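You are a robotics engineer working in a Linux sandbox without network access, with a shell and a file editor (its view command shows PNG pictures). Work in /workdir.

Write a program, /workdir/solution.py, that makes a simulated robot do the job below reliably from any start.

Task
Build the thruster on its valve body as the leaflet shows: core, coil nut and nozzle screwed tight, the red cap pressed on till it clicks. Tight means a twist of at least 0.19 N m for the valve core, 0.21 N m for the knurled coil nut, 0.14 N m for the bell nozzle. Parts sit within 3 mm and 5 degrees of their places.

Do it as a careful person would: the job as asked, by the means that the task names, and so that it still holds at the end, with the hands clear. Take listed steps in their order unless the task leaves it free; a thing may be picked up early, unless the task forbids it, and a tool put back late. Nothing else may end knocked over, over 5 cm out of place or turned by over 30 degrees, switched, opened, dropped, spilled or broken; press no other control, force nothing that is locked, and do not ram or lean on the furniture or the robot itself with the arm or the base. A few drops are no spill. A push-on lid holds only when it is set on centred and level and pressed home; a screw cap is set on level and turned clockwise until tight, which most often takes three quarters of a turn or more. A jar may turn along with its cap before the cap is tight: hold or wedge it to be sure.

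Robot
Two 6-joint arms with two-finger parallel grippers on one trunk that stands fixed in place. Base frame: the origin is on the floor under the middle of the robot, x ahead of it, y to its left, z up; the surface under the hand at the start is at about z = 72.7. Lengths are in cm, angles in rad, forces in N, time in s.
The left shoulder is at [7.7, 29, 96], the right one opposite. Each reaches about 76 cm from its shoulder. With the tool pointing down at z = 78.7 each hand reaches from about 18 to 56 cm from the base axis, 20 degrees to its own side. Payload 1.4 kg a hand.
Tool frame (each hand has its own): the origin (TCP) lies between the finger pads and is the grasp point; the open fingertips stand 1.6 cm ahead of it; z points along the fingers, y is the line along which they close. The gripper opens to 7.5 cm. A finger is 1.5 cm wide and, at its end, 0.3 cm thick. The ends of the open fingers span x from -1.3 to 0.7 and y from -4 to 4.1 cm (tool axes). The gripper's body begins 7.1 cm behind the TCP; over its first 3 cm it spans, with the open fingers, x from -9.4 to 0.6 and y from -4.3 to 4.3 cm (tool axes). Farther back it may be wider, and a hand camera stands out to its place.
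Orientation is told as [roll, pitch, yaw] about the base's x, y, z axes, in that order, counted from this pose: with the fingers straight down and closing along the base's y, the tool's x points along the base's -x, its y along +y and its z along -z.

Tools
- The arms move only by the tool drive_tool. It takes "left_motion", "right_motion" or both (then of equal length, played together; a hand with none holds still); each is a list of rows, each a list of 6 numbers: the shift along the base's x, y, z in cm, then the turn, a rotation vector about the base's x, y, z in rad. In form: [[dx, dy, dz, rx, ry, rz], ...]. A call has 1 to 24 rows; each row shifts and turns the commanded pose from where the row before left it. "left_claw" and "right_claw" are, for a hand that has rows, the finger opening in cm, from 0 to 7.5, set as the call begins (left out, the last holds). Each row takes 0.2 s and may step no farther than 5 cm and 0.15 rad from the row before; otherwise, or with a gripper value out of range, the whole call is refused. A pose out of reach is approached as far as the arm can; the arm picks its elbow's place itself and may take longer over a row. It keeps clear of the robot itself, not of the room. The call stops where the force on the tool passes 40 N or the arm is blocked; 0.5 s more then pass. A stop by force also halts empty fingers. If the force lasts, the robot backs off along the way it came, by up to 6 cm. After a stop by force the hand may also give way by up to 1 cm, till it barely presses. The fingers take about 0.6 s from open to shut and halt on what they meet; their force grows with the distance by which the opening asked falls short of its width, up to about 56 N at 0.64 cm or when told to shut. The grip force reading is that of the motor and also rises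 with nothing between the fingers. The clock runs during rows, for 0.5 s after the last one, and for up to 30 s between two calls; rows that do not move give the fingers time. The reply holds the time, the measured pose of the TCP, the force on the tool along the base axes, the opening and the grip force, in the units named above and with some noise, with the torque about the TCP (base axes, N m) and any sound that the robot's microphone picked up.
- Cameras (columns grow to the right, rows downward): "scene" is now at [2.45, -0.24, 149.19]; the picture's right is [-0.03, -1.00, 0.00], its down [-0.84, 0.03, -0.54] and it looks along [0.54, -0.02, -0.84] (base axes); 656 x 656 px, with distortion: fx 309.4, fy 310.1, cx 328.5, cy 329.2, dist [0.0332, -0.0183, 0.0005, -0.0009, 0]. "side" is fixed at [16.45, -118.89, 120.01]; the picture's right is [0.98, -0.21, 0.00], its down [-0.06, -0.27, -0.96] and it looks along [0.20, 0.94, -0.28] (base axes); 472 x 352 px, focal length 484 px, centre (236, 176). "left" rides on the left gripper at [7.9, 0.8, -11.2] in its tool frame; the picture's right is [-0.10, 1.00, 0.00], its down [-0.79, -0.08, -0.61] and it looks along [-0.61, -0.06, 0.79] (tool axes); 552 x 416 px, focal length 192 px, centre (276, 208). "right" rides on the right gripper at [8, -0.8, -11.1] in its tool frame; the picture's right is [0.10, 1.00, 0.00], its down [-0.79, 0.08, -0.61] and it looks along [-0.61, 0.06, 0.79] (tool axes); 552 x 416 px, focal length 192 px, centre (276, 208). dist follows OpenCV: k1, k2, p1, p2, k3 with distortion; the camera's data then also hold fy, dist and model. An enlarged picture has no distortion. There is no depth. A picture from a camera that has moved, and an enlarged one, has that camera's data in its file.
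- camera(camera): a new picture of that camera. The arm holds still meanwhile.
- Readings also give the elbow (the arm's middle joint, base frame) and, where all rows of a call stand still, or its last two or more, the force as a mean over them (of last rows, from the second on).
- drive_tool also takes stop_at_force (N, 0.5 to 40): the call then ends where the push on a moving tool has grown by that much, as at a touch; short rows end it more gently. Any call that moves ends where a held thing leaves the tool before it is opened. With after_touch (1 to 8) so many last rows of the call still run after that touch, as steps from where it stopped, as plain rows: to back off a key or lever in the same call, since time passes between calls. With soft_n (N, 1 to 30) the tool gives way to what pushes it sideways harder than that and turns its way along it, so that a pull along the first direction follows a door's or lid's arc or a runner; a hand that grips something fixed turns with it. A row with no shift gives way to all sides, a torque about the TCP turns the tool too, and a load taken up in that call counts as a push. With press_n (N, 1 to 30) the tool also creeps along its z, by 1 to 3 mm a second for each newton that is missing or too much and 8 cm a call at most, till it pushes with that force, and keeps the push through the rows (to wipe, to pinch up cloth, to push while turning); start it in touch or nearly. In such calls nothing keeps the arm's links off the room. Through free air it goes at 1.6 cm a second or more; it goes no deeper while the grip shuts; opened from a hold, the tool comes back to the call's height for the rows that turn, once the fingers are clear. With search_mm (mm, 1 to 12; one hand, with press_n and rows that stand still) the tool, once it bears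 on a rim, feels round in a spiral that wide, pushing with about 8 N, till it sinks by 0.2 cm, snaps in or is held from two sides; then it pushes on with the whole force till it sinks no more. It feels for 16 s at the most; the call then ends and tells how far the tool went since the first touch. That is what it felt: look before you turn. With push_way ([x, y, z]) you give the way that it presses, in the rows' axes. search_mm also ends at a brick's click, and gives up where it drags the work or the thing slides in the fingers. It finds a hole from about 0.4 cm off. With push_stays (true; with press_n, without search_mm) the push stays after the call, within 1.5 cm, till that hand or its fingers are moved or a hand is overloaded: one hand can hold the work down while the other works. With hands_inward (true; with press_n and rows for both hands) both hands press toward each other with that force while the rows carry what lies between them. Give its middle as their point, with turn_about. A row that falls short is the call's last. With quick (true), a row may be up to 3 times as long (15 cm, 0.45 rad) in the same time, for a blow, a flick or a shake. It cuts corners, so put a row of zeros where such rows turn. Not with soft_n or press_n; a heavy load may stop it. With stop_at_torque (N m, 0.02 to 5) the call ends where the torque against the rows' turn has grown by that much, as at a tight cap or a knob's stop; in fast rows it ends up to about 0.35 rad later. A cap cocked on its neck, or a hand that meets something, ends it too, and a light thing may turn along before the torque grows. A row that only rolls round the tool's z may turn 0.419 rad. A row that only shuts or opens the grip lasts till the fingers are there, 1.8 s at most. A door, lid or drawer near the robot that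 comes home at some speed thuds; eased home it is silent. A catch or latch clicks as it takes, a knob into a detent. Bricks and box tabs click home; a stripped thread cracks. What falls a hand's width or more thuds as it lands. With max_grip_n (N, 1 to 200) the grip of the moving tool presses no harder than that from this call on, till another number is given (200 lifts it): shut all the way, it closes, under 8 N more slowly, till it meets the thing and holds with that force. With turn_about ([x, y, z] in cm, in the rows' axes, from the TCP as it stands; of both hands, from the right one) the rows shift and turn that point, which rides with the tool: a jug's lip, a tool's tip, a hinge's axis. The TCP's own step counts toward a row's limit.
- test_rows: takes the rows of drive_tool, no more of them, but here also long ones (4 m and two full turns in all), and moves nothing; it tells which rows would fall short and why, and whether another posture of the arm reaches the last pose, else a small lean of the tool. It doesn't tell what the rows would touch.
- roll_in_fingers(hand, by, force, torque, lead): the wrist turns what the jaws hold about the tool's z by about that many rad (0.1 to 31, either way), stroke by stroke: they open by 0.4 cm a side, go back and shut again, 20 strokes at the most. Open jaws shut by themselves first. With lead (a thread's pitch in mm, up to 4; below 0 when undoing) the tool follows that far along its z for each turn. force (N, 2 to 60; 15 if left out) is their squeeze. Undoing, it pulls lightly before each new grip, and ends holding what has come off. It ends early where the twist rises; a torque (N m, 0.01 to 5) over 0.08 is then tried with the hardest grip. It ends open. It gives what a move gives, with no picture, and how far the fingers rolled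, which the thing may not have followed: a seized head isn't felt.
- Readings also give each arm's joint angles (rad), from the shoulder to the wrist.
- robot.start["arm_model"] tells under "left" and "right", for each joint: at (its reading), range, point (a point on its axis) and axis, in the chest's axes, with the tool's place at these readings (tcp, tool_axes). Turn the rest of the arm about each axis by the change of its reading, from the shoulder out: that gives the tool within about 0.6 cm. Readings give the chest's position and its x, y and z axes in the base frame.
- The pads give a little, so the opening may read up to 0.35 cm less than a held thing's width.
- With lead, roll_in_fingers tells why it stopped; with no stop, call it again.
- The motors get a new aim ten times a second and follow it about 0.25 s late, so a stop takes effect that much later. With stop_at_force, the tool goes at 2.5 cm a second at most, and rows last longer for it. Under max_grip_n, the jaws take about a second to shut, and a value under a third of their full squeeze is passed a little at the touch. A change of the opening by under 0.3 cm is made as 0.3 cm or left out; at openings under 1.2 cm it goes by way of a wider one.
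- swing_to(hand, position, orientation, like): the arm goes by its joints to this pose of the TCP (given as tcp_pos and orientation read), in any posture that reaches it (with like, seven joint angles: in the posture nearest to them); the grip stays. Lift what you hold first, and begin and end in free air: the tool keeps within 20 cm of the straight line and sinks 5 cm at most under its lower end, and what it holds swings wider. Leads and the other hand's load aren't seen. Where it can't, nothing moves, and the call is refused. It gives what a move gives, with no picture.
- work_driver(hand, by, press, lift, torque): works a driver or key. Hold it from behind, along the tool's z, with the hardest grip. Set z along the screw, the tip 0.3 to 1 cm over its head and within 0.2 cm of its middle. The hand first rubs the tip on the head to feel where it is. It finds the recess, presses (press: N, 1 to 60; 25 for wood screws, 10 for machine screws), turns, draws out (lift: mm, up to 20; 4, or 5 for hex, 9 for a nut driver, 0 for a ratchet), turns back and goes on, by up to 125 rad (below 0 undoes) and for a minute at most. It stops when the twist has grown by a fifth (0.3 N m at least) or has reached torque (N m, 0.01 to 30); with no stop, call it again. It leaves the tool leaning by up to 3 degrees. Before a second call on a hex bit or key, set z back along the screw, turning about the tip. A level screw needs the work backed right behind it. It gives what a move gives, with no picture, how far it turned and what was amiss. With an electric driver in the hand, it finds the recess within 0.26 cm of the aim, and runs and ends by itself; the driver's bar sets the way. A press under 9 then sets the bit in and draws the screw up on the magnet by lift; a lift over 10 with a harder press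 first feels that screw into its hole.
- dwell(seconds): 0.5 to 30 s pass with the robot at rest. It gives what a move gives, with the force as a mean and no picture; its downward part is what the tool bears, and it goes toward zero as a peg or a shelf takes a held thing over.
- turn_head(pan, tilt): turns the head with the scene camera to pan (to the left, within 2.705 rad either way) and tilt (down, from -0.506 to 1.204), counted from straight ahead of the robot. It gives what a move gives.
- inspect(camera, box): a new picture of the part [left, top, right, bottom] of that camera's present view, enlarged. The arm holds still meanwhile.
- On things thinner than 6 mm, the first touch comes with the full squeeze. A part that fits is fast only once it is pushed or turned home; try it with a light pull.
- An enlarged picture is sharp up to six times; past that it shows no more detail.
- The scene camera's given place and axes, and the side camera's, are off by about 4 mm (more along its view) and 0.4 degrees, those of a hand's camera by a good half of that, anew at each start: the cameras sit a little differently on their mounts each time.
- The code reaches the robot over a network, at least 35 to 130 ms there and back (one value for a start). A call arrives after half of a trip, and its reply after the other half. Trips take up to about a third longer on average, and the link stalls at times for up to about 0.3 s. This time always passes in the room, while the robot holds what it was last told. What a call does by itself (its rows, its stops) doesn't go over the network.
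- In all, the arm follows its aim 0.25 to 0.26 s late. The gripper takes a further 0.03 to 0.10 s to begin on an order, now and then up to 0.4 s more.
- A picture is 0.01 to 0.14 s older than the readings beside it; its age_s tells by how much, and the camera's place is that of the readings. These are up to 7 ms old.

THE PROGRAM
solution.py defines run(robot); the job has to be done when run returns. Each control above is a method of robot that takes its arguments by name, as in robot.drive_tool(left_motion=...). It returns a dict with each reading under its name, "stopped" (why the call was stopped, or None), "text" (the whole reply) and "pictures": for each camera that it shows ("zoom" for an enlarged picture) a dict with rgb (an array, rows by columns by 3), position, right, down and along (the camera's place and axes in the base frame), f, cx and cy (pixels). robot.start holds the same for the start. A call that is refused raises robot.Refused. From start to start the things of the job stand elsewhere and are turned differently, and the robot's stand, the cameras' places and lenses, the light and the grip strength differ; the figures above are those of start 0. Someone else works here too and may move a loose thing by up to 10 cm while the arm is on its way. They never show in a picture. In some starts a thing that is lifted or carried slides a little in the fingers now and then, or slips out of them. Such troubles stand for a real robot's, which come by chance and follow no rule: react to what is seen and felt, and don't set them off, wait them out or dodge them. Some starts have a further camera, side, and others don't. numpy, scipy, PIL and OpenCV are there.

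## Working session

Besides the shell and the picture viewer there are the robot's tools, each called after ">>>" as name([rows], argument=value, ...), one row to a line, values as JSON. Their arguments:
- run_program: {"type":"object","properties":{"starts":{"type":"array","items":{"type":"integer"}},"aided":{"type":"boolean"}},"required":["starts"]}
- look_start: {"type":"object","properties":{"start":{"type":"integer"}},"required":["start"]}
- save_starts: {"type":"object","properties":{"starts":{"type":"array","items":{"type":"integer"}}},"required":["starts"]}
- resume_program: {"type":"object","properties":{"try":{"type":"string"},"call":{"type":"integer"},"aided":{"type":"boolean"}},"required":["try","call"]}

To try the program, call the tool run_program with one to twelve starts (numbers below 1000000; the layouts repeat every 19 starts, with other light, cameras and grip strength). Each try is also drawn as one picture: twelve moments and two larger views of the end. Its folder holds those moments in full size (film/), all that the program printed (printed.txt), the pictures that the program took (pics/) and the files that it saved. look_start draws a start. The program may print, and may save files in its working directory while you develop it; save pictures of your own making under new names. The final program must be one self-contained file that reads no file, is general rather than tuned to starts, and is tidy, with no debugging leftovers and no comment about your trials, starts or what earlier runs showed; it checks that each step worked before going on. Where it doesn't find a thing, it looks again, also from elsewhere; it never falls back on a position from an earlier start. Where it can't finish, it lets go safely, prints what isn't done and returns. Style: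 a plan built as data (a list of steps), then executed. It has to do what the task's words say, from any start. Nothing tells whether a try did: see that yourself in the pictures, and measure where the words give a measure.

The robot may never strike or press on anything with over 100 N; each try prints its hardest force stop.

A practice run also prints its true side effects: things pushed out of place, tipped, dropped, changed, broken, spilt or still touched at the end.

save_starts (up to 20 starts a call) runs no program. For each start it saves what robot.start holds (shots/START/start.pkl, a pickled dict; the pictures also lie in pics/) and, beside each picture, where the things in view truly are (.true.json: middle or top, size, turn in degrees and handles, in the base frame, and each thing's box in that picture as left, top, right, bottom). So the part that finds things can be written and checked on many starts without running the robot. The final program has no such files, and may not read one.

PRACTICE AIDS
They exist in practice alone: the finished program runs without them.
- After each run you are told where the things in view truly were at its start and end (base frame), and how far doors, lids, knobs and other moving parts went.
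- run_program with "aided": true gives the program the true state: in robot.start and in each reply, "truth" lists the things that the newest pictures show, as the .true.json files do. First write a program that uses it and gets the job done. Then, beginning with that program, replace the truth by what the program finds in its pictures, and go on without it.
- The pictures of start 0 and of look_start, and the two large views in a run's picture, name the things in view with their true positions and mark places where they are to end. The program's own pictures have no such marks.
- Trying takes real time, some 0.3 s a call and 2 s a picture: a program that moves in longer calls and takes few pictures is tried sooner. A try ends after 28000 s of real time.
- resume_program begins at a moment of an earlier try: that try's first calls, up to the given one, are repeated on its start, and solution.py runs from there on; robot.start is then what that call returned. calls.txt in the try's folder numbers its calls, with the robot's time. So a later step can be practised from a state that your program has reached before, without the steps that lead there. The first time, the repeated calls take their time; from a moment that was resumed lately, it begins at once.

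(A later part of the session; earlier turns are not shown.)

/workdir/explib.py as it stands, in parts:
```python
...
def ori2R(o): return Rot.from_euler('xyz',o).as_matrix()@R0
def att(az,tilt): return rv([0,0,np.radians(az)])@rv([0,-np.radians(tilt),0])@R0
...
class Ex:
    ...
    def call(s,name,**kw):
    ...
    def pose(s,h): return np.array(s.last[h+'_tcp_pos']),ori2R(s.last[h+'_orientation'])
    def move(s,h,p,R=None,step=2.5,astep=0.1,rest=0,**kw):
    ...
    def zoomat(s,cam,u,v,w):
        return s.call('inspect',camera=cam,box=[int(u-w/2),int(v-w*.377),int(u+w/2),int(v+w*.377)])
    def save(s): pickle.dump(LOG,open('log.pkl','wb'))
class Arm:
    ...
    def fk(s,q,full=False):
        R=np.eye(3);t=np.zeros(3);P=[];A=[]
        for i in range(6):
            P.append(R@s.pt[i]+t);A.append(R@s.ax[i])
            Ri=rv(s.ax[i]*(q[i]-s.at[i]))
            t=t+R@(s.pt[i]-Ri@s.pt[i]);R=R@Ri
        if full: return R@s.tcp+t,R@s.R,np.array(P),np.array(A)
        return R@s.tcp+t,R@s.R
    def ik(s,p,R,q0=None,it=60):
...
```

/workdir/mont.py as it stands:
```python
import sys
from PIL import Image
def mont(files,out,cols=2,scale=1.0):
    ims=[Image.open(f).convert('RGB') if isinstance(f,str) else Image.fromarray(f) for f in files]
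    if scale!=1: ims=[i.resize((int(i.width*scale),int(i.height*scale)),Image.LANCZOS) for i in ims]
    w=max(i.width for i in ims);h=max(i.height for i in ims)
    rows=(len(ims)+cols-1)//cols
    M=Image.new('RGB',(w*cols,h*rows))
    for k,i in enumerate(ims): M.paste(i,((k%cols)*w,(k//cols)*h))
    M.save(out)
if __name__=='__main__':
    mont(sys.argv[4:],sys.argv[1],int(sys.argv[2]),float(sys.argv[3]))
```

```bash
cd /workdir; cat > an2.py <<'EOF'
import sys
from explib import *
np.set_printoptions(linewidth=200,suppress=True,precision=1)
L=pickle.load(open(sys.argv[1]+'/log.pkl','rb'))
h=sys.argv[2]
A=Arm(L[0][2]['arm_model'][h])
print('wall',sum(d.get('wall',0) for _,_,d,_ in L), L[-1][2]['time_s'])
qp=None
for n,kw,d,c in L[2:]:
    qc=A.ik(*c[h])[0]
    q=A.ik(np.array(d[h+'_tcp_pos']),ori2R(d[h+'_orientation']))[0]
    if qp is None:qp=q
    print(n[:2],len(kw.get(h+'_motion',[])),'err',(1000*(qc-q)).round().astype(int),'dq',(1000*(q-qp)).round().astype(int),d[h+'_ft_force'])
    qp=q
EOF
python3 an2.py runs/006_start0 right
```

```text
wall 109.06613898277283 93.2
dr 9 err [ -6  23 -26 -36  -5 -28] dq [0 0 0 0 0 0] [-2.8, -0.7, 0.2]
dr 1 err [ -2  18 -19 -30  -1 -12] dq [  0   0  -2 -12   2 -10] [-2.2, -1.8, -0.6]
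dr 1 err [ -1  13  -9 -23   2  -8] dq [  3   0  -4 -13   3   2] [-0.9, -0.1, 0.1]
dr 1 err [  2   7  -1 -25   9  -2] dq [ 1  1 -3 -4 -1  0] [-1.0, 0.0, 0.5]
dr 1 err [  4   2   4 -27  14   3] dq [ 2  0  0 -5  1  1] [0.6, -0.1, 0.5]
dr 1 err [  7  -2   8 -30  20  10] dq [ 0 -1  1 -2  0 -1] [0.6, 0.2, 0.9]
dr 1 err [ 11  -8  14 -23  24  13] dq [  1   1  -2 -13   2   3] [1.7, 0.3, 0.6]
dr 1 err [ 11 -11   9 -19  25  14] dq [  4  -2  10 -10   5   5] [2.0, 1.1, -0.7]
dr 1 err [ 13 -17  17 -26  29  17] dq [ 1  1 -3  0  2  3] [1.8, 0.4, -0.4]
dr 1 err [ 10 -21  16 -26  23  19] dq [ 7 -2  6 -6 12  4] [1.6, 0.3, 0.5]
dr 1 err [ 10 -26  14 -24  22  17] dq [ 4  1  7 -8  7  8] [3.4, 0.2, 0.3]
dr 1 err [  6 -21   8 -16  16  11] dq [ 0  0  1 -2  0  0] [2.6, 0.9, 0.6]
dr 1 err [  3 -16   3 -10  11   6] dq [-1  0  0  0  0  0] [0.8, 0.7, -0.2]
dr 1 err [  2 -11  -4  -2   7   0] dq [-3 -1  2 -1 -2 -1] [0.4, 0.8, -1.1]
dr 1 err [  0  -6 -10   5   2  -4] dq [-2  0  1 -2 -1 -2] [-0.4, -0.1, 0.2]
dr 1 err [ -3  -1 -15  11  -4 -11] dq [-1  0  0  0  0  1] [-0.5, 0.1, 0.0]
dr 1 err [ -6   2 -16  13  -8 -16] dq [-1  1 -3  4 -3 -1] [-2.1, -0.5, -0.7]
dr 1 err [ -5   7 -22  20 -11 -13] dq [-5  0  1 -1 -3 -9] [-2.6, 0.0, -0.5]
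dr 1 err [ -9  12 -26  26 -18 -18] dq [ 0  1 -1  0  1 -1] [-2.1, -0.1, -0.7]
dr 1 err [ -8  19 -30  33 -21 -15] dq [-5 -2 -2 -1 -3 -8] [-2.0, -1.0, -1.6]
dr 1 err [ -8  22 -24  31 -22 -16] dq [ -5   2 -11   7  -5  -6] [-3.1, -1.1, -1.1]
dr 1 err [-10  27 -27  30 -26 -17] dq [-2 -1 -2  7 -2 -5] [-3.7, -1.4, -0.3]
dr 1 err [ -8  24 -23  26 -21 -15] dq [ -6   8  -9  10 -11  -8] [-2.9, -0.7, -0.3]
dr 1 err [ -7  24 -22  26 -19 -17] dq [-5  5 -6  5 -8 -4] [-3.0, -1.5, 0.1]
dr 1 err [-10  22 -16  24 -22 -17] dq [ -1   8 -11   8  -3  -6] [-2.4, -1.0, 0.0]
dr 1 err [ -8  25 -19  28 -20 -18] dq [-6  2 -2  2 -8 -4] [-2.0, -1.8, 0.8]
dr 1 err [-11  28 -23  29 -25 -17] dq [ 0  2 -2  4 -1 -7] [-3.6, -0.4, -0.3]
dr 1 err [ -6  24 -23  28 -19 -18] dq [ -9   9  -5   7 -12  -5] [-2.6, -1.3, -0.1]
dr 1 err [ -9  23 -20  25 -22 -17] dq [-1  6 -8  9 -3 -7] [-3.4, -1.6, -0.1]
dw 0 err [ -9  23 -19  23 -22 -17] dq [-1  1 -1  2  0 -1] [-3.2, -1.1, -0.5]
dw 0 err [ -8  23 -19  24 -21 -16] dq [ 0  0  0 -1  0  0] [-3.3, -0.9, 0.1]
dw 0 err [ -7  22 -17  23 -21 -16] dq [-1  1 -2  1  0 -1] [-2.7, -1.1, -0.9]
dr 1 err [ -3  18 -13  16 -15 -10] dq [0 0 0 1 0 0] [-2.4, -1.1, 0.5]
dr 1 err [  0  13  -7   9 -10  -5] dq [ 1  0 -1  1  0  1] [-0.5, -1.0, 0.1]
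dr 1 err [ 2  6  1  2 -4  0] dq [ 2  2 -3  1  1  2] [-1.4, 0.2, 0.3]
dr 1 err [ 3  2  5 -4 -1  5] dq [ 3 -1  1  0  3  1] [0.1, 0.0, 0.3]
dr 1 err [  6  -3  11 -11   5  10] dq [ 1  0 -1  1  0  1] [-0.2, -0.2, 0.3]
dr 1 err [  8  -8  17 -17   8  15] dq [ 2  0 -1  1  3  1] [1.8, 0.0, 0.6]
dr 1 err [ 11 -13  18 -24  14  12] dq [1 0 4 0 0 9] [1.4, 0.8, 0.4]
dr 1 err [ 10 -19  19 -27  20  14] dq [ 5  0  4 -3  0  4] [2.3, 2.1, 0.5]
dr 1 err [ 11 -23  20 -28  24  14] dq [ 4 -1  4 -5  1  6] [3.5, 1.0, 1.5]
dr 1 err [ 10 -28  23 -33  21  12] dq [ 4  1  2 -1  9  7] [3.1, 0.5, 0.6]
dr 1 err [  9 -32  15 -26  22  12] dq [  6  -1  12 -13   6   7] [2.6, 0.1, 0.7]
dr 1 err [ 10 -37  20 -30  23  13] dq [ 3  0  1 -3  5  4] [2.8, 0.4, 0.0]
dr 1 err [ 12 -39  16 -25  24  16] dq [  1  -3   8 -10   4   4] [3.2, 0.9, 0.3]
dr 1 err [ 11 -38  16 -27  26  15] dq [ 5 -6  5 -4  4  7] [4.1, 1.5, -0.5]
dr 2 err [  9 -36 -17 -33  28  23] dq [ 19 -25 -13 -72  48  74] [0.8, -0.9, -1.7]
dw 0 err [  9 -35 -18 -26  25  15] dq [ 0 -2  1 -7  3  8] [0.8, 0.4, -0.9]
dr 4 err [  5   7  15  33  22 -25] dq [   0    4   17   88    4 -143] [0.5, 1.6, 1.1]
dr 8 err [  8 -34  13 -24  19  17] dq [ 27 -28  20 -64  10  66] [3.3, 2.0, 0.1]
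dr 2 err [  0   6 -30 -15  -8  14] dq [-59  -1 -27 -18  -4  25] [-1.5, -0.9, -0.7]
dr 4 err [ 7 -1 11 33 -6  9] dq [30  3 56 89  1  5] [0.9, 0.5, 0.4]
dw 0 err [ 8 -3 12 26 -5 10] dq [ 0  2 -1  8 -1 -1] [1.2, -0.1, 0.2]
dr 8 err [ 10   1 -14 -14 -19 -17] dq [  7  -3 -60  -2 -11 -41] [-1.7, -1.7, -1.2]
dr 2 err [ -8  21  15 -32 -10 -10] dq [ -7  30  51 -40  -2  -5] [-0.1, 0.4, 0.5]
dr 4 err [  1 -30 -22  33 -21  15] dq [  5  -4 -18  20 -44  35] [0.3, 0.4, -0.2]
dr 8 err [ -5  16  15 -29  25 -18] dq [-56   3   3 -42  58 -81] [0.4, -0.7, 1.8]
dw 0 err [ -4  15  15 -26  25 -15] dq [-1  1  0 -3  0 -3] [0.5, 0.0, 1.0]
dr 2 err [  9 -36 -15  34 -25 -13] dq [ 18 -17  -3  28 -53  -3] [0.8, 0.6, -1.1]
dr 4 err [ 10 -28 -21  -5  -8  23] dq [  7  -3 -31   5  -7  87] [0.4, -0.1, -0.5]
dr 8 err [ -7  25   3 -26  24  15] dq [ -8  21   4 -55  21  59] [-1.7, -0.1, 0.3]
dr 2 err [ 8 25  8 26 18 16] dq [14  2  8  0  4 13] [0.0, -0.4, 1.5]
dw 0 err [ 8 24  9 20 18 11] dq [ 0  1 -1  6  0  5] [-0.8, -0.3, 0.1]
dr 4 err [  9 -24  17  21   6 -15] dq [ 60  -2  18  11  -2 -15] [2.3, 0.3, -0.3]
dr 8 err [ -9   4   6  29 -25 -14] dq [-46   0   7  61 -35 -12] [-0.4, 1.2, 0.6]
dr 2 err [  3  25 -22   9  33  19] dq [ 50   2 -42   9  81  13] [-2.4, -1.9, -0.9]
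dr 4 err [ -6  23   6   6 -22 -17] dq [ -84    3   60   -4  -25 -109] [-0.3, 0.3, 0.2]
dw 0 err [ -6  22   7   6 -21 -15] dq [ 0  1  0  1 -1 -2] [-0.2, 1.0, -0.1]
dr 8 err [ 10  18 -18 -26 -20  17] dq [ 62  -1 -38 -14  -7 107] [-2.3, -1.3, -0.6]
dr 2 err [  1  -1  18 -37  19 -30] dq [ -83    0   -1  -70    6 -136] [1.5, 0.3, 0.5]
dr 4 err [  7 -22  16 -17  23  -7] dq [ 80  -1  33 -14  15 -12] [2.6, 0.1, 0.0]
dr 8 err [ -6 -29  14  26 -22  17] dq [-36  -2   6  37 -48  11] [2.4, 1.2, -0.2]
dw 0 err [ -6 -29  15  23 -20  16] dq [ 0  1 -1  3 -2  1] [1.7, 1.2, 0.0]
dr 2 err [  4 -35 -15 -19  25  21] dq [ 56 -15 -54  -2   8  57] [0.6, 0.7, 0.0]
dr 4 err [-2 -2  0  1 20 18] dq [-4  0  2  0 42 18] [0.9, 0.1, 0.4]
dr 8 err [ 10 -20  12  28  19 -12] dq [  6  -1  15   1   6 -67] [2.3, 1.1, 0.9]
```

```bash
cd /workdir; cat > an3.py <<'EOF'
import sys
from explib import *
np.set_printoptions(linewidth=200,suppress=True,precision=2)
for run in ('runs/006_start0','runs/006_start6'):
  L=pickle.load(open(run+'/log.pkl','rb'))
  for h in ('left','right'):
    A=Arm(L[0][2]['arm_model'][h])
    E=[];T=[];D=[];qp=None
    for n,kw,d,c in L[2:]:
        qc=A.ik(*c[h])[0]
        q=A.ik(np.array(d[h+'_tcp_pos']),ori2R(d[h+'_orientation']))[0]
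        x,M,P,Ax=A.fk(q,True)
        J=np.vstack([np.cross(Ax,x-P).T/100,Ax.T])
        T.append(J.T@np.r_[d[h+'_ft_force'],d[h+'_torque']]);E.append(qc-q)
        D.append(q-qp if qp is not None else 0*q);qp=q
    E,T,D=map(np.array,(E,T,D))
    print(run,h)
    print(' kp',np.array([np.polyfit(E[:,j],T[:,j],1)[0] for j in range(6)]),'zero at',np.array([-1000*np.divide(*np.polyfit(E[:,j],T[:,j],1)[::-1]) for j in range(6)]))
    print(' e+',np.array([1000*E[D[:,j]>.012,j].mean() for j in range(6)]),np.array([1000*E[D[:,j]>.012,j].std() for j in range(6)]))
    print(' e-',np.array([1000*E[D[:,j]<-.012,j].mean() for j in range(6)]),np.array([1000*E[D[:,j]<-.012,j].std() for j in range(6)]))
EOF
python3 an3.py 2>/dev/null
cat > e3.py <<'EOF'
def run(robot):
    e=Ex(robot)
    def shot(h,pt,w):
        r=e.last;p,R=e.pose(h)
        c=robot.start['pictures'][h];p0=np.array(robot.start[h+'_tcp_pos']);Q=ori2R(robot.start[h+'_orientation'])
        C=p+R@Q.T@(c['position']-p0);M=R@Q.T@np.array([c['right'],c['down'],c['along']]).T
        x=M.T@(np.array(pt)-C);u=276+192.2*x[0]/x[2];v=208+192.2*x[1]/x[2]
        u=np.clip(u,w/2,552-w/2);v=np.clip(v,w*.38,416-w*.38)
        e.zoomat(h,u,v,w)
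    e.move('left',[30,35,98],att(0,0))
    # core and nozzle from straight above
    for p,az in (((56,-26,74.8),5),((43.6,-15.6,74.3),20)):
        R=att(az,-5)
        for back in (6,):
            e.move('right',np.array(p)+[0,0,18]-R@[back,0,-11.2]-[0,0,-0],R)
            shot('right',p,150)
    e.move('right',[45,-15,90],att(20,35))
    for p in ((49.2,-34.7,73.6),(41.8,-2.9,74),(48.3,0,73.4)):
        az=np.degrees(np.arctan2(p[1]+30,p[0]-6))
        R=att(az,35)
        e.move('right',np.array(p)+[0,0,12],R)
        e.move('right',np.array(p)+[0,0,4.5],R)
        shot('right',p,120)
        e.move('right',np.array(p)+[0,0,12],R)
    p=(56.7,-5.2,76)
    for az,dz in ((-10,7),(26,5),(60,7),(26,14)):
        e.move('right',np.array(p)+[0,0,dz],att(az,38))
        shot('right',p,240);shot('right',np.array(p)+[0,0,1],120)
    e.move('right',[40,-10,86],att(0,0))
    for p in ((44.2,27.9,74.1),(54.2,26.4,73.5)):
        R=att(0,35)
        e.move('left',np.array(p)+[0,0,12],R)
        e.move('left',np.array(p)+[0,0,4.5],R)
        shot('left',p,120)
        e.move('left',np.array(p)+[0,0,12],R)
    e.move('left',[38,10,90],att(-90,50))
    shot('left',(40,-10,87),160)
    e.move('right',[40,-10,86],att(0,0),right_claw=2.0,rest=4)
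    shot('left',(40,-10,86),80)
    e.call('camera',camera='right')
    e.save()
EOF
cat explib.py e3.py > solution.py
```

```text
runs/006_start0 left
 kp [-13.06   1.99 -36.28   8.39   0.66  -1.71] zero at [ 0.24  5.19 -2.06 -0.22 -5.22 -0.69]
 e+ [ 8.84 18.66 12.26 28.27 23.9  18.7 ] [1.34 0.11 4.79 4.75 5.53 3.16]
 e- [ -6.7  -24.57 -22.42 -28.63 -21.73 -16.59] [3.21 3.17 2.95 4.65 4.1  6.45]
runs/006_start0 right
 kp [-18.72   5.38 -39.98   7.98   0.86  -2.04] zero at [ 0.73  0.5  -1.58 -3.14 -3.68 -0.78]
 e+ [ 7.38 22.9  13.33 31.29 25.49 17.93] [2.12 2.14 3.16 3.   4.11 3.03]
 e- [ -4.26 -35.49 -19.59 -25.9  -22.27 -17.23] [3.6  0.74 4.79 6.09 2.27 6.25]
runs/006_start6 left
 kp [ -7.6    2.35 -34.87  10.56   0.54  -1.48] zero at [ -1.19 -14.26  -0.88   0.08   1.43  -0.99]
 e+ [ 6.96 16.39 13.55 21.17 17.41 16.52] [2.88 0.75 5.05 3.42 5.   3.62]
 e- [ -6.84 -29.2  -18.42 -21.67 -15.43 -16.11] [1.91 1.32 4.88 5.59 2.89 6.93]
runs/006_start6 right
 kp [-14.6    1.58 -34.56   6.82  -0.18  -2.25] zero at [  2.72 -33.35   4.6  -16.02 -62.36   2.89]
 e+ [ 7.04 28.91 15.66 19.13 26.   16.46] [2.38 0.18 6.15 4.16 6.01 3.26]
 e- [ -4.77 -37.48 -17.92 -26.2  -21.8  -12.1 ] [3.43 5.99 4.85 5.18 3.05 7.71]
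```

>>> run_program(starts=[0], aided=true)

```text
start 0: the program ran to its end; ended at 52 s after 44 calls; force stops 0; side effects: none; picture: runs/007_start0/film.png
truly, at the start (base frame, cm): sintered gas filter middle [41.8, -2.9, 74.0], turned -90.0 degrees; solenoid coil middle [44.2, 27.9, 74.1], turned -119.0 degrees; coil shield middle [49.2, -34.7, 73.6], turned 83.0 degrees; valve core middle [56.0, -26.0, 74.8], turned 23.0 degrees; knurled coil nut middle [48.3, 0.0, 73.4], turned 86.0 degrees; bell nozzle middle [43.6, -15.6, 74.3], turned 139.0 degrees; nozzle dust cap middle [54.2, 26.4, 73.5], turned 47.0 degrees; leaflet middle [70.6, 7.8, 86.0], turned -85.0 degrees
truly, at the end (base frame, cm): sintered gas filter middle [41.8, -2.9, 74.0], turned -90.0 degrees; solenoid coil middle [44.2, 27.9, 74.1], turned -119.0 degrees; coil shield middle [49.2, -34.7, 73.6], turned 83.0 degrees; valve core middle [56.0, -26.0, 74.8], turned 23.0 degrees; knurled coil nut middle [48.3, 0.0, 73.4], turned 86.0 degrees; bell nozzle middle [43.6, -15.6, 74.3], turned 139.0 degrees; nozzle dust cap middle [54.2, 26.4, 73.5], turned 47.0 degrees; leaflet middle [70.6, 7.8, 86.0], turned -85.0 degrees
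```

```bash
cd /workdir; P=runs/007_start0/pics; ls $P/*zoom.png; python3 mont.py v/a.png 4 0.7 $P/*zoom.png
```

```text
runs/007_start0/pics/004_zoom.png
runs/007_start0/pics/006_zoom.png
runs/007_start0/pics/011_zoom.png
runs/007_start0/pics/016_zoom.png
runs/007_start0/pics/021_zoom.png
runs/007_start0/pics/024_zoom.png
runs/007_start0/pics/025_zoom.png
runs/007_start0/pics/028_zoom.png
runs/007_start0/pics/029_zoom.png
runs/007_start0/pics/031_zoom.png
runs/007_start0/pics/032_zoom.png
runs/007_start0/pics/034_zoom.png
runs/007_start0/pics/035_zoom.png
runs/007_start0/pics/040_zoom.png
runs/007_start0/pics/045_zoom.png
runs/007_start0/pics/049_zoom.png
runs/007_start0/pics/051_zoom.png
```

View /workdir/v/a.png

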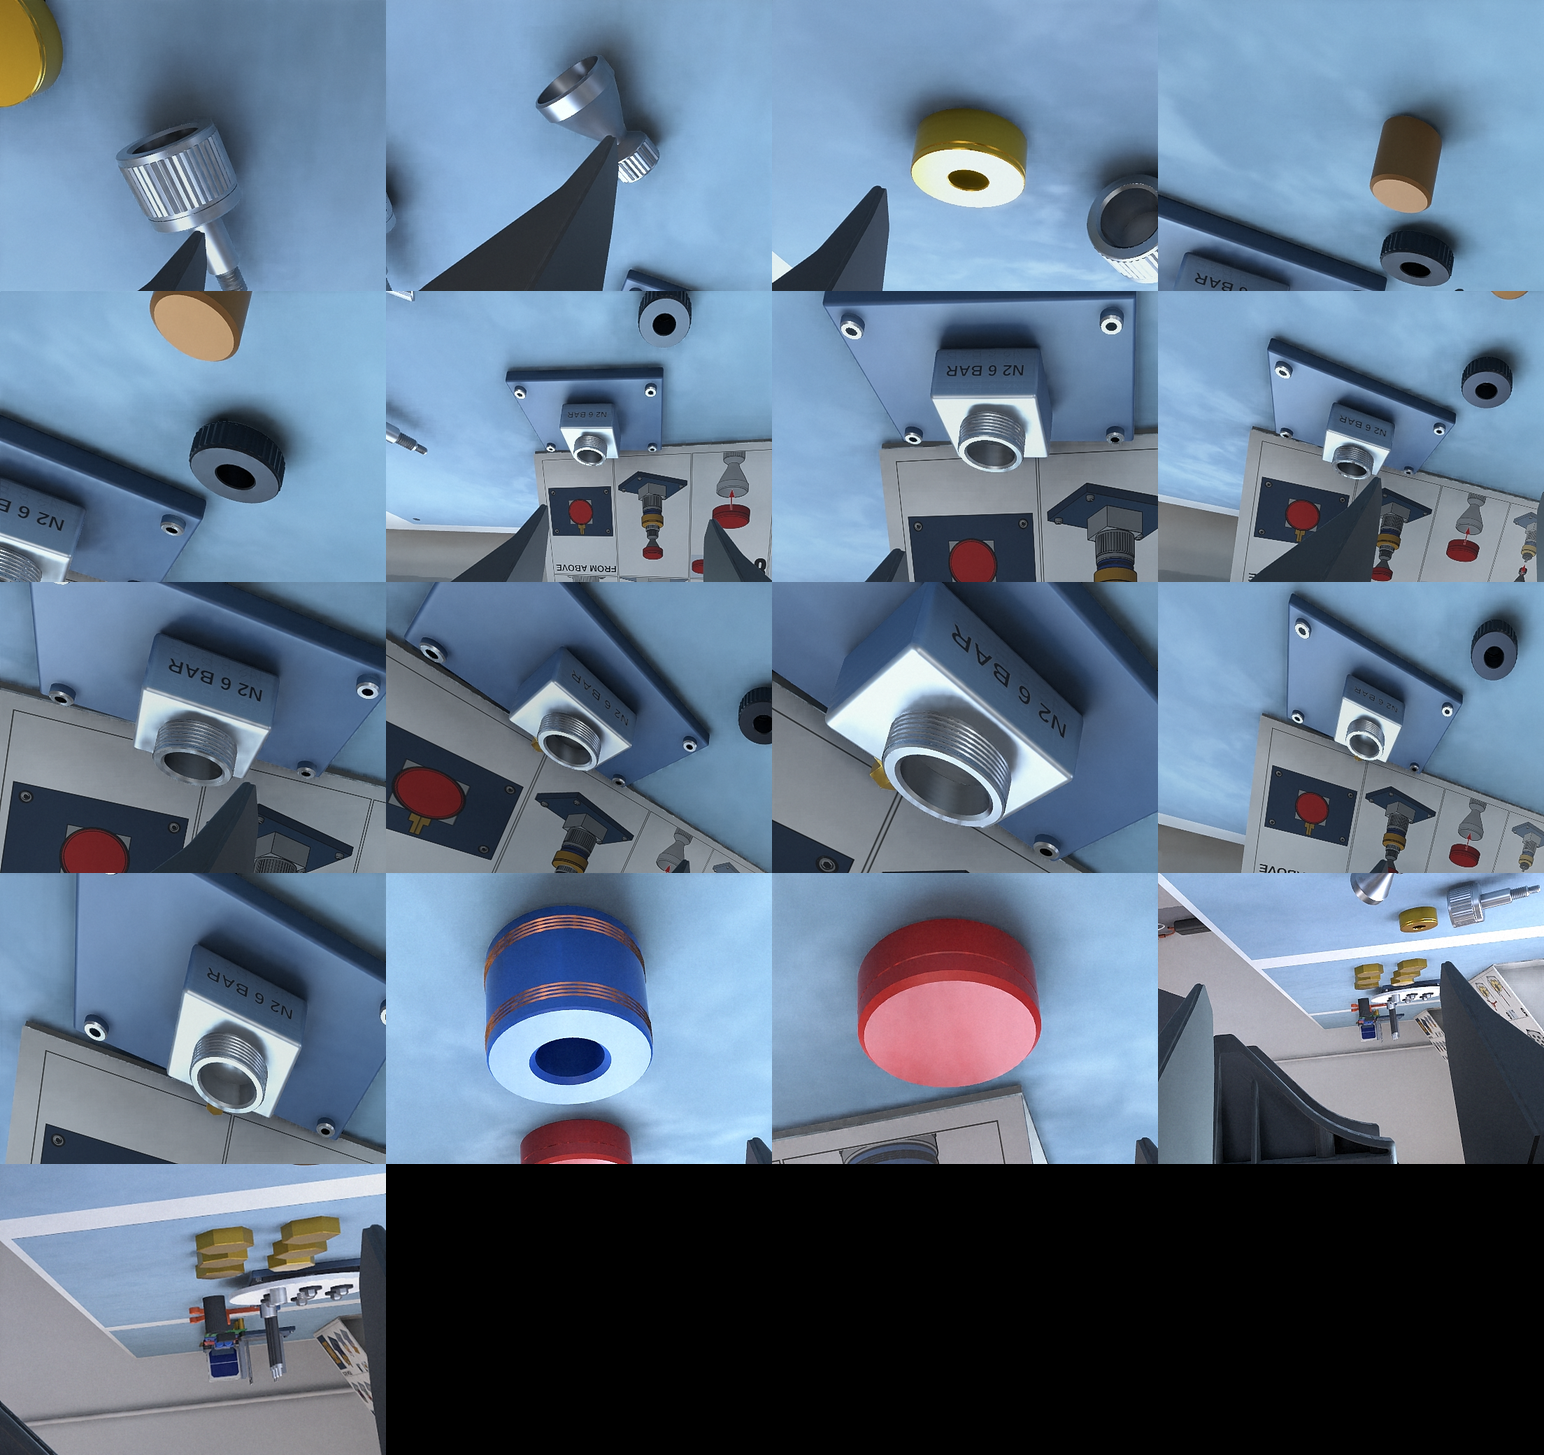

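```bash
cd /workdir
cat > fit0.py <<'EOF'
import numpy as np, cv2, json
from PIL import Image
from scipy.spatial.transform import Rotation as Rot
from scipy.optimize import least_squares
from scipy.ndimage import map_coordinates
def rv(v): return Rot.from_rotvec(v).as_matrix()
def lg(R): return Rot.from_matrix(R).as_rotvec()
def load(p):
    c=json.load(open(p+'.json'));c={k:(np.array(v) if isinstance(v,list) else v) for k,v in c.items()}
    c['rgb']=np.array(Image.open(p+'.png').convert('RGB'));c['R']=np.array([c['right'],c['down'],c['along']]).T
    u,_,v=np.linalg.svd(c['R']);c['R']=u@v
    return c
def proj(c,P,C=None,R=None):
    X=(P-(c['position'] if C is None else C))@(c['R'] if R is None else R)
    return X[...,:2]/X[...,2:]*c['f']+[c['cx'],c['cy']]
def grid(p,out,box=None,s=3):
    im=Image.open(p+'.png').convert('RGB')
    if box is None: box=(0,0,im.width,im.height)
    a=np.array(im.crop(box).resize(((box[2]-box[0])*s,(box[3]-box[1])*s),Image.BICUBIC))
    return a
EOF
python3 -c "
from fit0 import *
from mont import mont
P='runs/007_start0/pics/'
mont([grid(P+'025_zoom','',s=2)[:600,:1000],grid(P+'032_zoom','',s=2)[:750,:1000]],'v/a.png',1)
"
```

```text
(no output)
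```

View /workdir/v/a.png

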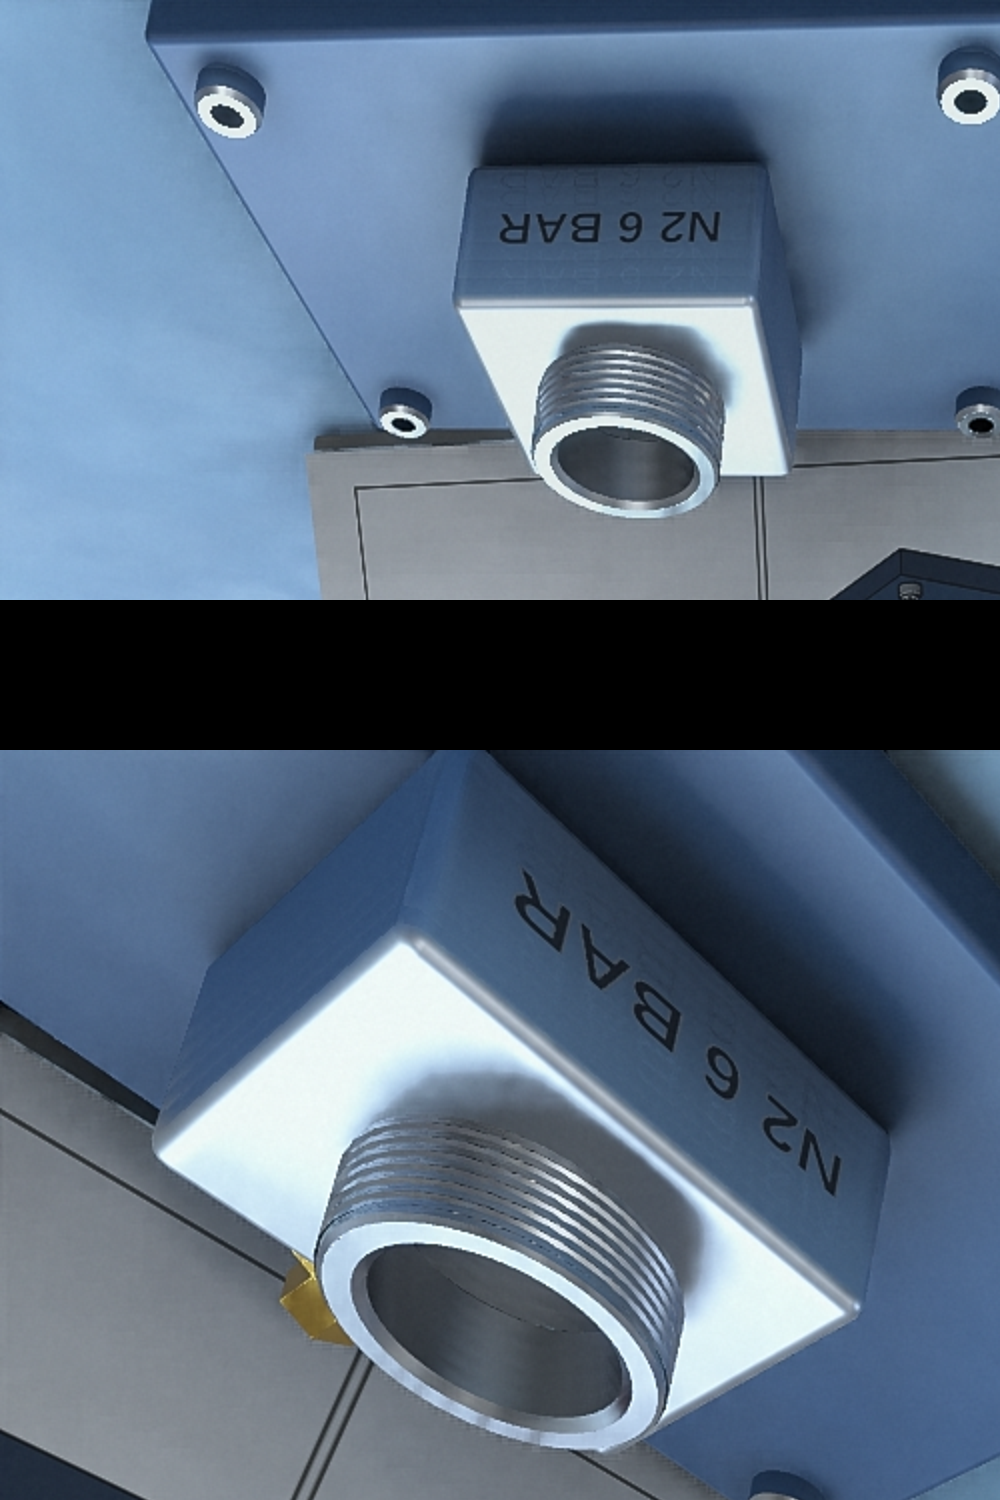

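```bash
cd /workdir; cat >> fit0.py <<'EOF'

def samples(shape, eye, n=36):
    """shape: dict rings [(cx,cy,r,z)], sides [(cx,cy,r1,z1,r2,z2)], lines [(p,q)]"""
    P,T,K=[],[],[];k=0
    for cx,cy,r,z in shape.get('rings',[]):
        m=n if r>0.5 else 12
        a=np.arctan2(eye[1]-cy,eye[0]-cx)+(np.arange(m)+.5)*2*np.pi/m
        P.append(np.c_[cx+r*np.cos(a),cy+r*np.sin(a),np.full(m,z)]);T.append(np.c_[-np.sin(a),np.cos(a),0*a]);K+=[k]*m;k+=1
    for cx,cy,r1,z1,r2,z2 in shape.get('sides',[]):
        d=np.hypot(eye[0]-cx,eye[1]-cy);a0=np.arctan2(eye[1]-cy,eye[0]-cx)
        c=np.clip((r1+(r2-r1)/(z2-z1)*(eye[2]-z1))/d,-1,1)
        m=6;s=((np.arange(m)+1)/(m+1))[:,None]
        for sg in (-1,1):
            a=a0+sg*np.arccos(c)
            p=np.array([cx+r1*np.cos(a),cy+r1*np.sin(a),z1]);q=np.array([cx+r2*np.cos(a),cy+r2*np.sin(a),z2])
            P.append(p+s*(q-p));T.append(np.tile(q-p,(m,1)));K+=[k]*m
        k+=1
    for p,q in shape.get('lines',[]):
        p,q=np.array(p,float),np.array(q,float);m=12;s=((np.arange(m)+1)/(m+1))[:,None]
        P.append(p+s*(q-p));T.append(np.tile(q-p,(m,1)));K+=[k]*m;k+=1
    return np.vstack(P),np.vstack(T),np.array(K)
STEPS=np.r_[np.arange(.06,3,.08),np.arange(3,10,.2)]
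def hidden(shape,P,eye,eps=.03):
    d=eye-P;d/=np.linalg.norm(d,axis=1)[:,None]
    X=P[:,None]+STEPS[None,:,None]*d[:,None]
    h=np.zeros(X.shape[:2],bool)
    for cx,cy,outer,inner in shape.get('lathes',[]):
        r=np.hypot(X[...,0]-cx,X[...,1]-cy);o=np.array(outer)
        m=(X[...,2]>o[0,1]+eps)&(X[...,2]<o[-1,1]-eps)&(r<np.interp(X[...,2],o[:,1],o[:,0])-eps)
        if inner is not None:
            i=np.array(inner);m&=r>np.interp(X[...,2],i[:,1],i[:,0],left=-1,right=-1)+eps
        h|=m
    for lo,hi in shape.get('boxes',[]):
        h|=((X>np.array(lo)+eps)&(X<np.array(hi)-eps)).all(-1)
    return h.any(1)
def smooth(c):
    if 'sm' not in c: c['sm']=cv2.GaussianBlur(c['rgb'].astype(np.float32),(0,0),0.7)
    return c['sm']
def search(c,uv,nrm,reach,sig):
    im=smooth(c);s=np.arange(-reach-1,reach+1.01,.5);tan=np.c_[nrm[:,1],-nrm[:,0]]
    pr=0
    for t in (-1.5,0,1.5):
        X=(uv[:,None]+s[None,:,None]*nrm[:,None]+t*tan[:,None]-.5).astype(np.float32)
        pr=pr+cv2.remap(im,X[...,0],X[...,1],cv2.INTER_LINEAR,borderMode=cv2.BORDER_REPLICATE)/3
    g=np.linalg.norm(pr[:,2:]-pr[:,:-2],axis=2);s=s[1:-1]
    a,b,cc=g[:,:-2],g[:,1:-1],g[:,2:];pk=(b>a)&(b>=cc)
    pos=s[1:-1]+.25*(a-cc)/np.minimum(a-2*b+cc,-1e-6)*pk
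    sc=pk*b**2/(b**2+8**2)*b**.3*np.exp(-.5*(pos/sig)**2)
    k=sc.argmax(1);i=np.arange(len(uv))
    bb=b[i,k]
    return pos[i,k],pk[i,k]*bb**2/(bb**2+6**2)
def view(c,shape,C,R):
    P,T,K=samples(shape,C)
    uv=proj(c,P,C,R);t=proj(c,P+1e-3*T/np.linalg.norm(T,axis=1)[:,None],C,R)-uv
    t/=np.linalg.norm(t,axis=1)[:,None];nrm=np.c_[-t[:,1],t[:,0]]
    H,W=c['rgb'].shape[:2]
    ok=~hidden(shape,P,C)&(uv>3).all(1)&(uv<[W-3,H-3]).all(1)
    return P,uv,nrm,ok,K
def overlay(c,shape,C,R,s=2,crop=True,pad=15):
    P,T,K=samples(shape,C,90);ok=~hidden(shape,P,C);uv=proj(c,P[ok],C,R)
    im=cv2.resize(c['rgb'],None,fx=s,fy=s,interpolation=cv2.INTER_CUBIC)
    for u,v in uv*s: cv2.circle(im,(int((u-.5)*16),int((v-.5)*16)),14,(255,0,255) if shape.get('green') is None else (0,255,0),-1,cv2.LINE_AA,4)
    if crop:
        lo=np.maximum((uv.min(0)-pad)*s,0).astype(int);hi=((uv.max(0)+pad)*s).astype(int)
        im=im[lo[1]:hi[1],lo[0]:hi[0]]
    return im
def calib(builder,par,free,cams,poses,sched=(6,4,3,2,1.5,1,1,.8),verbose=True):
    """joint fit of the shape parameters and camera poses (C,R in the object's frame)"""
    par=dict(par);poses=[(C.copy(),R.copy()) for C,R in poses]
    for sig in sched:
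        sh=builder(**par);obs=[]
        for c,(C,R) in zip(cams,poses):
            P,uv,nrm,ok,K=view(c,sh,C,R);d,w=search(c,uv,nrm,int(2.5*sig+1),sig)
            obs.append((uv+d[:,None]*nrm,nrm,w*ok,K))
        def unpack(x):
            p=dict(par)
            for i,k in enumerate(free):p[k]=par[k]+x[i]
            y=x[len(free):].reshape(-1,6)
            return p,[(C+a[:3],rv(a[3:]/10)@R) for (C,R),a in zip(poses,y)]
        def res(x):
            p,ps=unpack(x);sh=builder(**p);out=[x[:len(free)]*2,x[len(free):]*.05]
            for c,(C,R),(tg,nrm,w,K) in zip(cams,ps,obs):
                out.append(np.sqrt(w)*((proj(c,samples(sh,C)[0],C,R)-tg)*nrm).sum(1))
            return np.concatenate(out)
        r=least_squares(res,np.zeros(len(free)+6*len(cams)),loss='cauchy',f_scale=sig/2,max_nfev=6,diff_step=None)
        par,poses=unpack(r.x)
    if verbose:
        print({k:round(float(v),3) for k,v in par.items()})
        print(' rms',[round(float(np.sqrt(np.average(((proj(c,samples(builder(**par),C)[0],C,R)-tg)*n).sum(1)**2,weights=w))),2) for c,(C,R),(tg,n,w,K) in zip(cams,poses,obs)])
    return par,poses
def rect(a,b,z): 
    p=[(-a,-b,z),(a,-b,z),(a,b,z),(-a,b,z)];return [(p[i],p[(i+1)%4]) for i in range(4)]
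def body(px=4.5,py=6,ph=1.0,sx=3.5,sy=5,sh=.4,sr=.42,sk=.19,bx=2.2,by=2.2,bh=3.6,ro=1.4,rt=1.33,ri=1.1,rc=1.18,top=4.8,bev=.05):
    S=[(x*sx,y*sy) for x in (-1,1) for y in (-1,1)]
    return dict(rings=[(x,y,sk,ph+sh) for x,y in S]+[(x,y,sr,ph+sh) for x,y in S]+[(0,0,rt,top),(0,0,rc,top)],
      sides=[(0,0,ro,bh,ro,top-.1)],
      lines=rect(px-bev,py-bev,ph-bev)+rect(bx-bev,by-bev,bh-bev)+[((x*(bx-bev),y*(by-bev),ph),(x*(bx-bev),y*(by-bev),bh)) for x in(-1,1) for y in (-1,1)],
      boxes=[((-px+bev,-py+bev,0),(px-bev,py-bev,ph-bev)),((-bx+bev,-by+bev,0),(bx-bev,by-bev,bh-bev))],
      lathes=[(0,0,[(ro,bh-bev),(ro,top-.1),(rt,top)],[(ri,bh),(ri,top-.1),(rc,top)])]+[(x,y,[(sr,ph-.1),(sr,ph+sh)],None) for x,y in S])
def pnp(c,P,uv):
    K=np.array([[c['f'],0,c['cx']],[0,c['f'],c['cy']],[0,0,1.]])
    ok,r,t=cv2.solvePnP(np.array(P,float),np.array(uv,float),K,None,flags=cv2.SOLVEPNP_SQPNP)
    R=cv2.Rodrigues(r)[0].T;return -R@t.ravel(),R
EOF
cat > c1.py <<'EOF'
from fit0 import *
from mont import mont
import pickle
P='runs/007_start0/pics/'
S=[(-3.5,-5,1.4),(-3.5,5,1.4),(3.5,-5,1.4),(3.5,5,1.4),(0,0,4.8)]
def m(pts,col,row): return [((u-386.4*col)/.7,(v-291.2*row)/.7) for u,v in pts]
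D=[('025_zoom',[0,1,2,3,4],[(113,57),(485,51),(202,212),(491,213),(313,233)]),
   ('024_zoom',[0,1,2,3,4],m([(520,394),(654,392),(551,448),(653,448),(590,457)],1,1)),
   ('028_zoom',[0,1,2,3,4],m([(1282,371),(1437,430),(1255,436),(1409,471),(1351,469)],3,1)),
   ('031_zoom',[0,1,3,4],m([(432,652),(689,746),(619,782),(568,750)],1,2)),
   ('034_zoom',[0,1,2,3,4],m([(1303,631),(1447,711),(1297,718),(1415,770),(1365,746)],3,2))]
cams=[load(P+n) for n,_,_ in D]
poses=[pnp(c,[S[i] for i in k],uv) for c,(n,k,uv) in zip(cams,D)]
c=load('runs/002_start0/pics/008_zoom');cams.append(c);poses.append(pnp(c,S,[(382,259),(153,264),(369,131),(150,136),(266,156)]))
import inspect
par={k:v.default for k,v in inspect.signature(body).parameters.items()}
free=['px','sx','sy','sh','sr','sk','bx','by','bh','ro','rt','rc','top']
par,poses=calib(body,par,free,cams,poses)
for c,(C,R) in zip(cams,poses): print((c['position']-C).round(2),np.degrees(lg(R@c['R'].T)).round(1))
pickle.dump(poses,open('v/poses.pkl','wb'))
mont([overlay(cams[i],body(**par),*poses[i],s=2) for i in (0,3,4,5)],'v/a.png',2,.8)
EOF
time python3 c1.py
```

```text
{'px': 4.567, 'py': 6.0, 'ph': 1.0, 'sx': 3.634, 'sy': 5.148, 'sh': 0.463, 'sr': 0.39, 'sk': 0.193, 'bx': 2.106, 'by': 2.182, 'bh': 3.432, 'ro': 1.42, 'rt': 1.359, 'ri': 1.1, 'rc': 1.117, 'top': 4.644, 'bev': 0.05}
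 rms [0.52, 0.65, 1.14, 1.43, 0.65, 0.81]
[56.24 -5.36 72.64] [-2.7  2.  -0.8]
[56.29 -5.35 72.64] [-2.7  2.  -0.8]
[54.61 -2.2  73.34] [1.8 3.4 6.3]
[59.68 -6.74 78.72] [ 10.3  -5.6 -11.6]
[56.39 -5.48 72.64] [-2.3  2.8 -1.2]
[57.85 -5.77 72.34] [-0.2  0.1  0.2]
real	0m8.281s
user	0m12.435s
sys	0m0.108s
```

View /workdir/v/a.png

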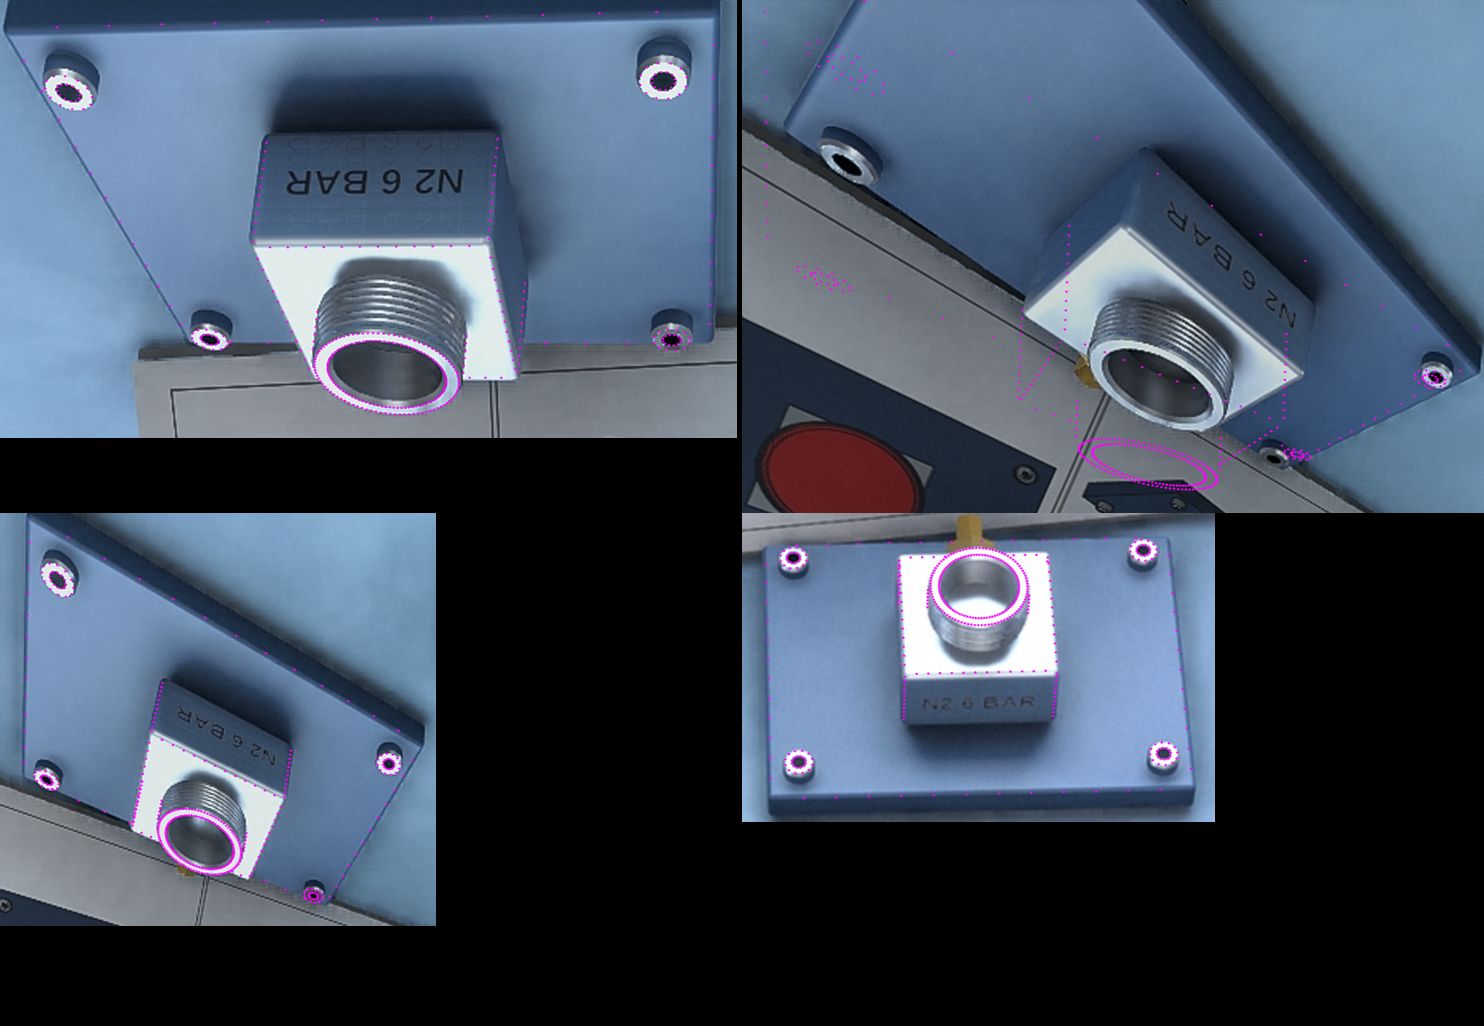

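```bash
cd /workdir; sed -i "s/('031_zoom',\[0,1,3,4\]/('031_zoom',[2,1,3,4]/; s/for i in (0,3,4,5)/for i in (2,3)/" c1.py; sed -i 's/sx=3.5,sy=5,sh=.4,sr=.42,sk=.19,bx=2.2,by=2.2,bh=3.6,ro=1.4,rt=1.33,ri=1.1,rc=1.18,top=4.8/sx=3.6,sy=5.1,sh=.45,sr=.39,sk=.19,bx=2.15,by=2.15,bh=3.4,ro=1.4,rt=1.35,ri=1.04,rc=1.12,top=4.6/' fit0.py; sed -i 's/^S=.*/S=[(-3.6,-5.1,1.45),(-3.6,5.1,1.45),(3.6,-5.1,1.45),(3.6,5.1,1.45),(0,0,4.6)]/' c1.py; python3 c1.py; cat runs/007_start0/calls.txt | sed -n 20,30p; python3 -c "
import pickle
L=pickle.load(open('runs/007_start0/log.pkl','rb'))
for i,(n,kw,d,c) in enumerate(L):
    if n=='drive_tool' and 18<i<30: print(i,d['right_tcp_pos'],d['right_orientation'],d['right_joint angles'],d['right_ft_force'],c['right'][0].round(2),d['stopped'])
"
```

```text
{'px': 4.487, 'py': 6.0, 'ph': 1.0, 'sx': 3.63, 'sy': 5.142, 'sh': 0.392, 'sr': 0.39, 'sk': 0.196, 'bx': 2.255, 'by': 2.187, 'bh': 3.303, 'ro': 1.421, 'rt': 1.355, 'ri': 1.04, 'rc': 1.121, 'top': 4.565, 'bev': 0.05}
 rms [0.49, 0.48, 1.14, 0.5, 0.53, 0.6]
[56.23 -5.35 72.77] [-2.7  1.9 -0.9]
[56.23 -5.36 72.75] [-2.8  2.  -0.8]
[55.7 -3.  73.5] [1.1 2.1 4. ]
[56.77 -5.76 72.69] [-2.5  3.2 -1.4]
[56.37 -5.48 72.71] [-2.3  2.8 -1.2]
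[57.65 -5.84 72.31] [-0.3  0.2  0.2]
20 27.5 s inspect
21 27.6 s inspect
22 29.7 s drive_tool
23 29.8 s inspect
24 29.9 s inspect
25 31.8 s drive_tool
26 31.9 s inspect
27 32.0 s inspect
28 33.9 s drive_tool
29 34.0 s inspect
30 34.2 s inspect
19 [46.29, -0.04, 88.56] [0.06, -0.705, -0.186] [0.747, 0.6, 0.0, 1.504, 0.52, 2.077, 0.775] [-3.2, -2.6, -0.6] [56.7 -5.2 83. ] None
22 [46.18, -1.01, 84.36] [0.004, -0.655, 0.403] [0.658, 0.579, 0.0, 1.724, 0.197, 1.723, 0.204] [1.6, 1.7, -0.3] [56.7 -5.2 81. ] None
25 [46.78, -0.59, 86.95] [0.019, -0.693, 0.984] [0.56, 0.562, 0.0, 1.651, 0.288, 1.286, -0.337] [-1.1, 1.0, -1.3] [56.7 -5.2 83. ] None
28 [46.75, -0.4, 93.0] [0.031, -0.684, 0.461] [0.644, 0.469, 0.0, 1.546, 0.445, 1.655, 0.141] [-0.5, -0.2, -2.2] [56.7 -5.2 90. ] None
```

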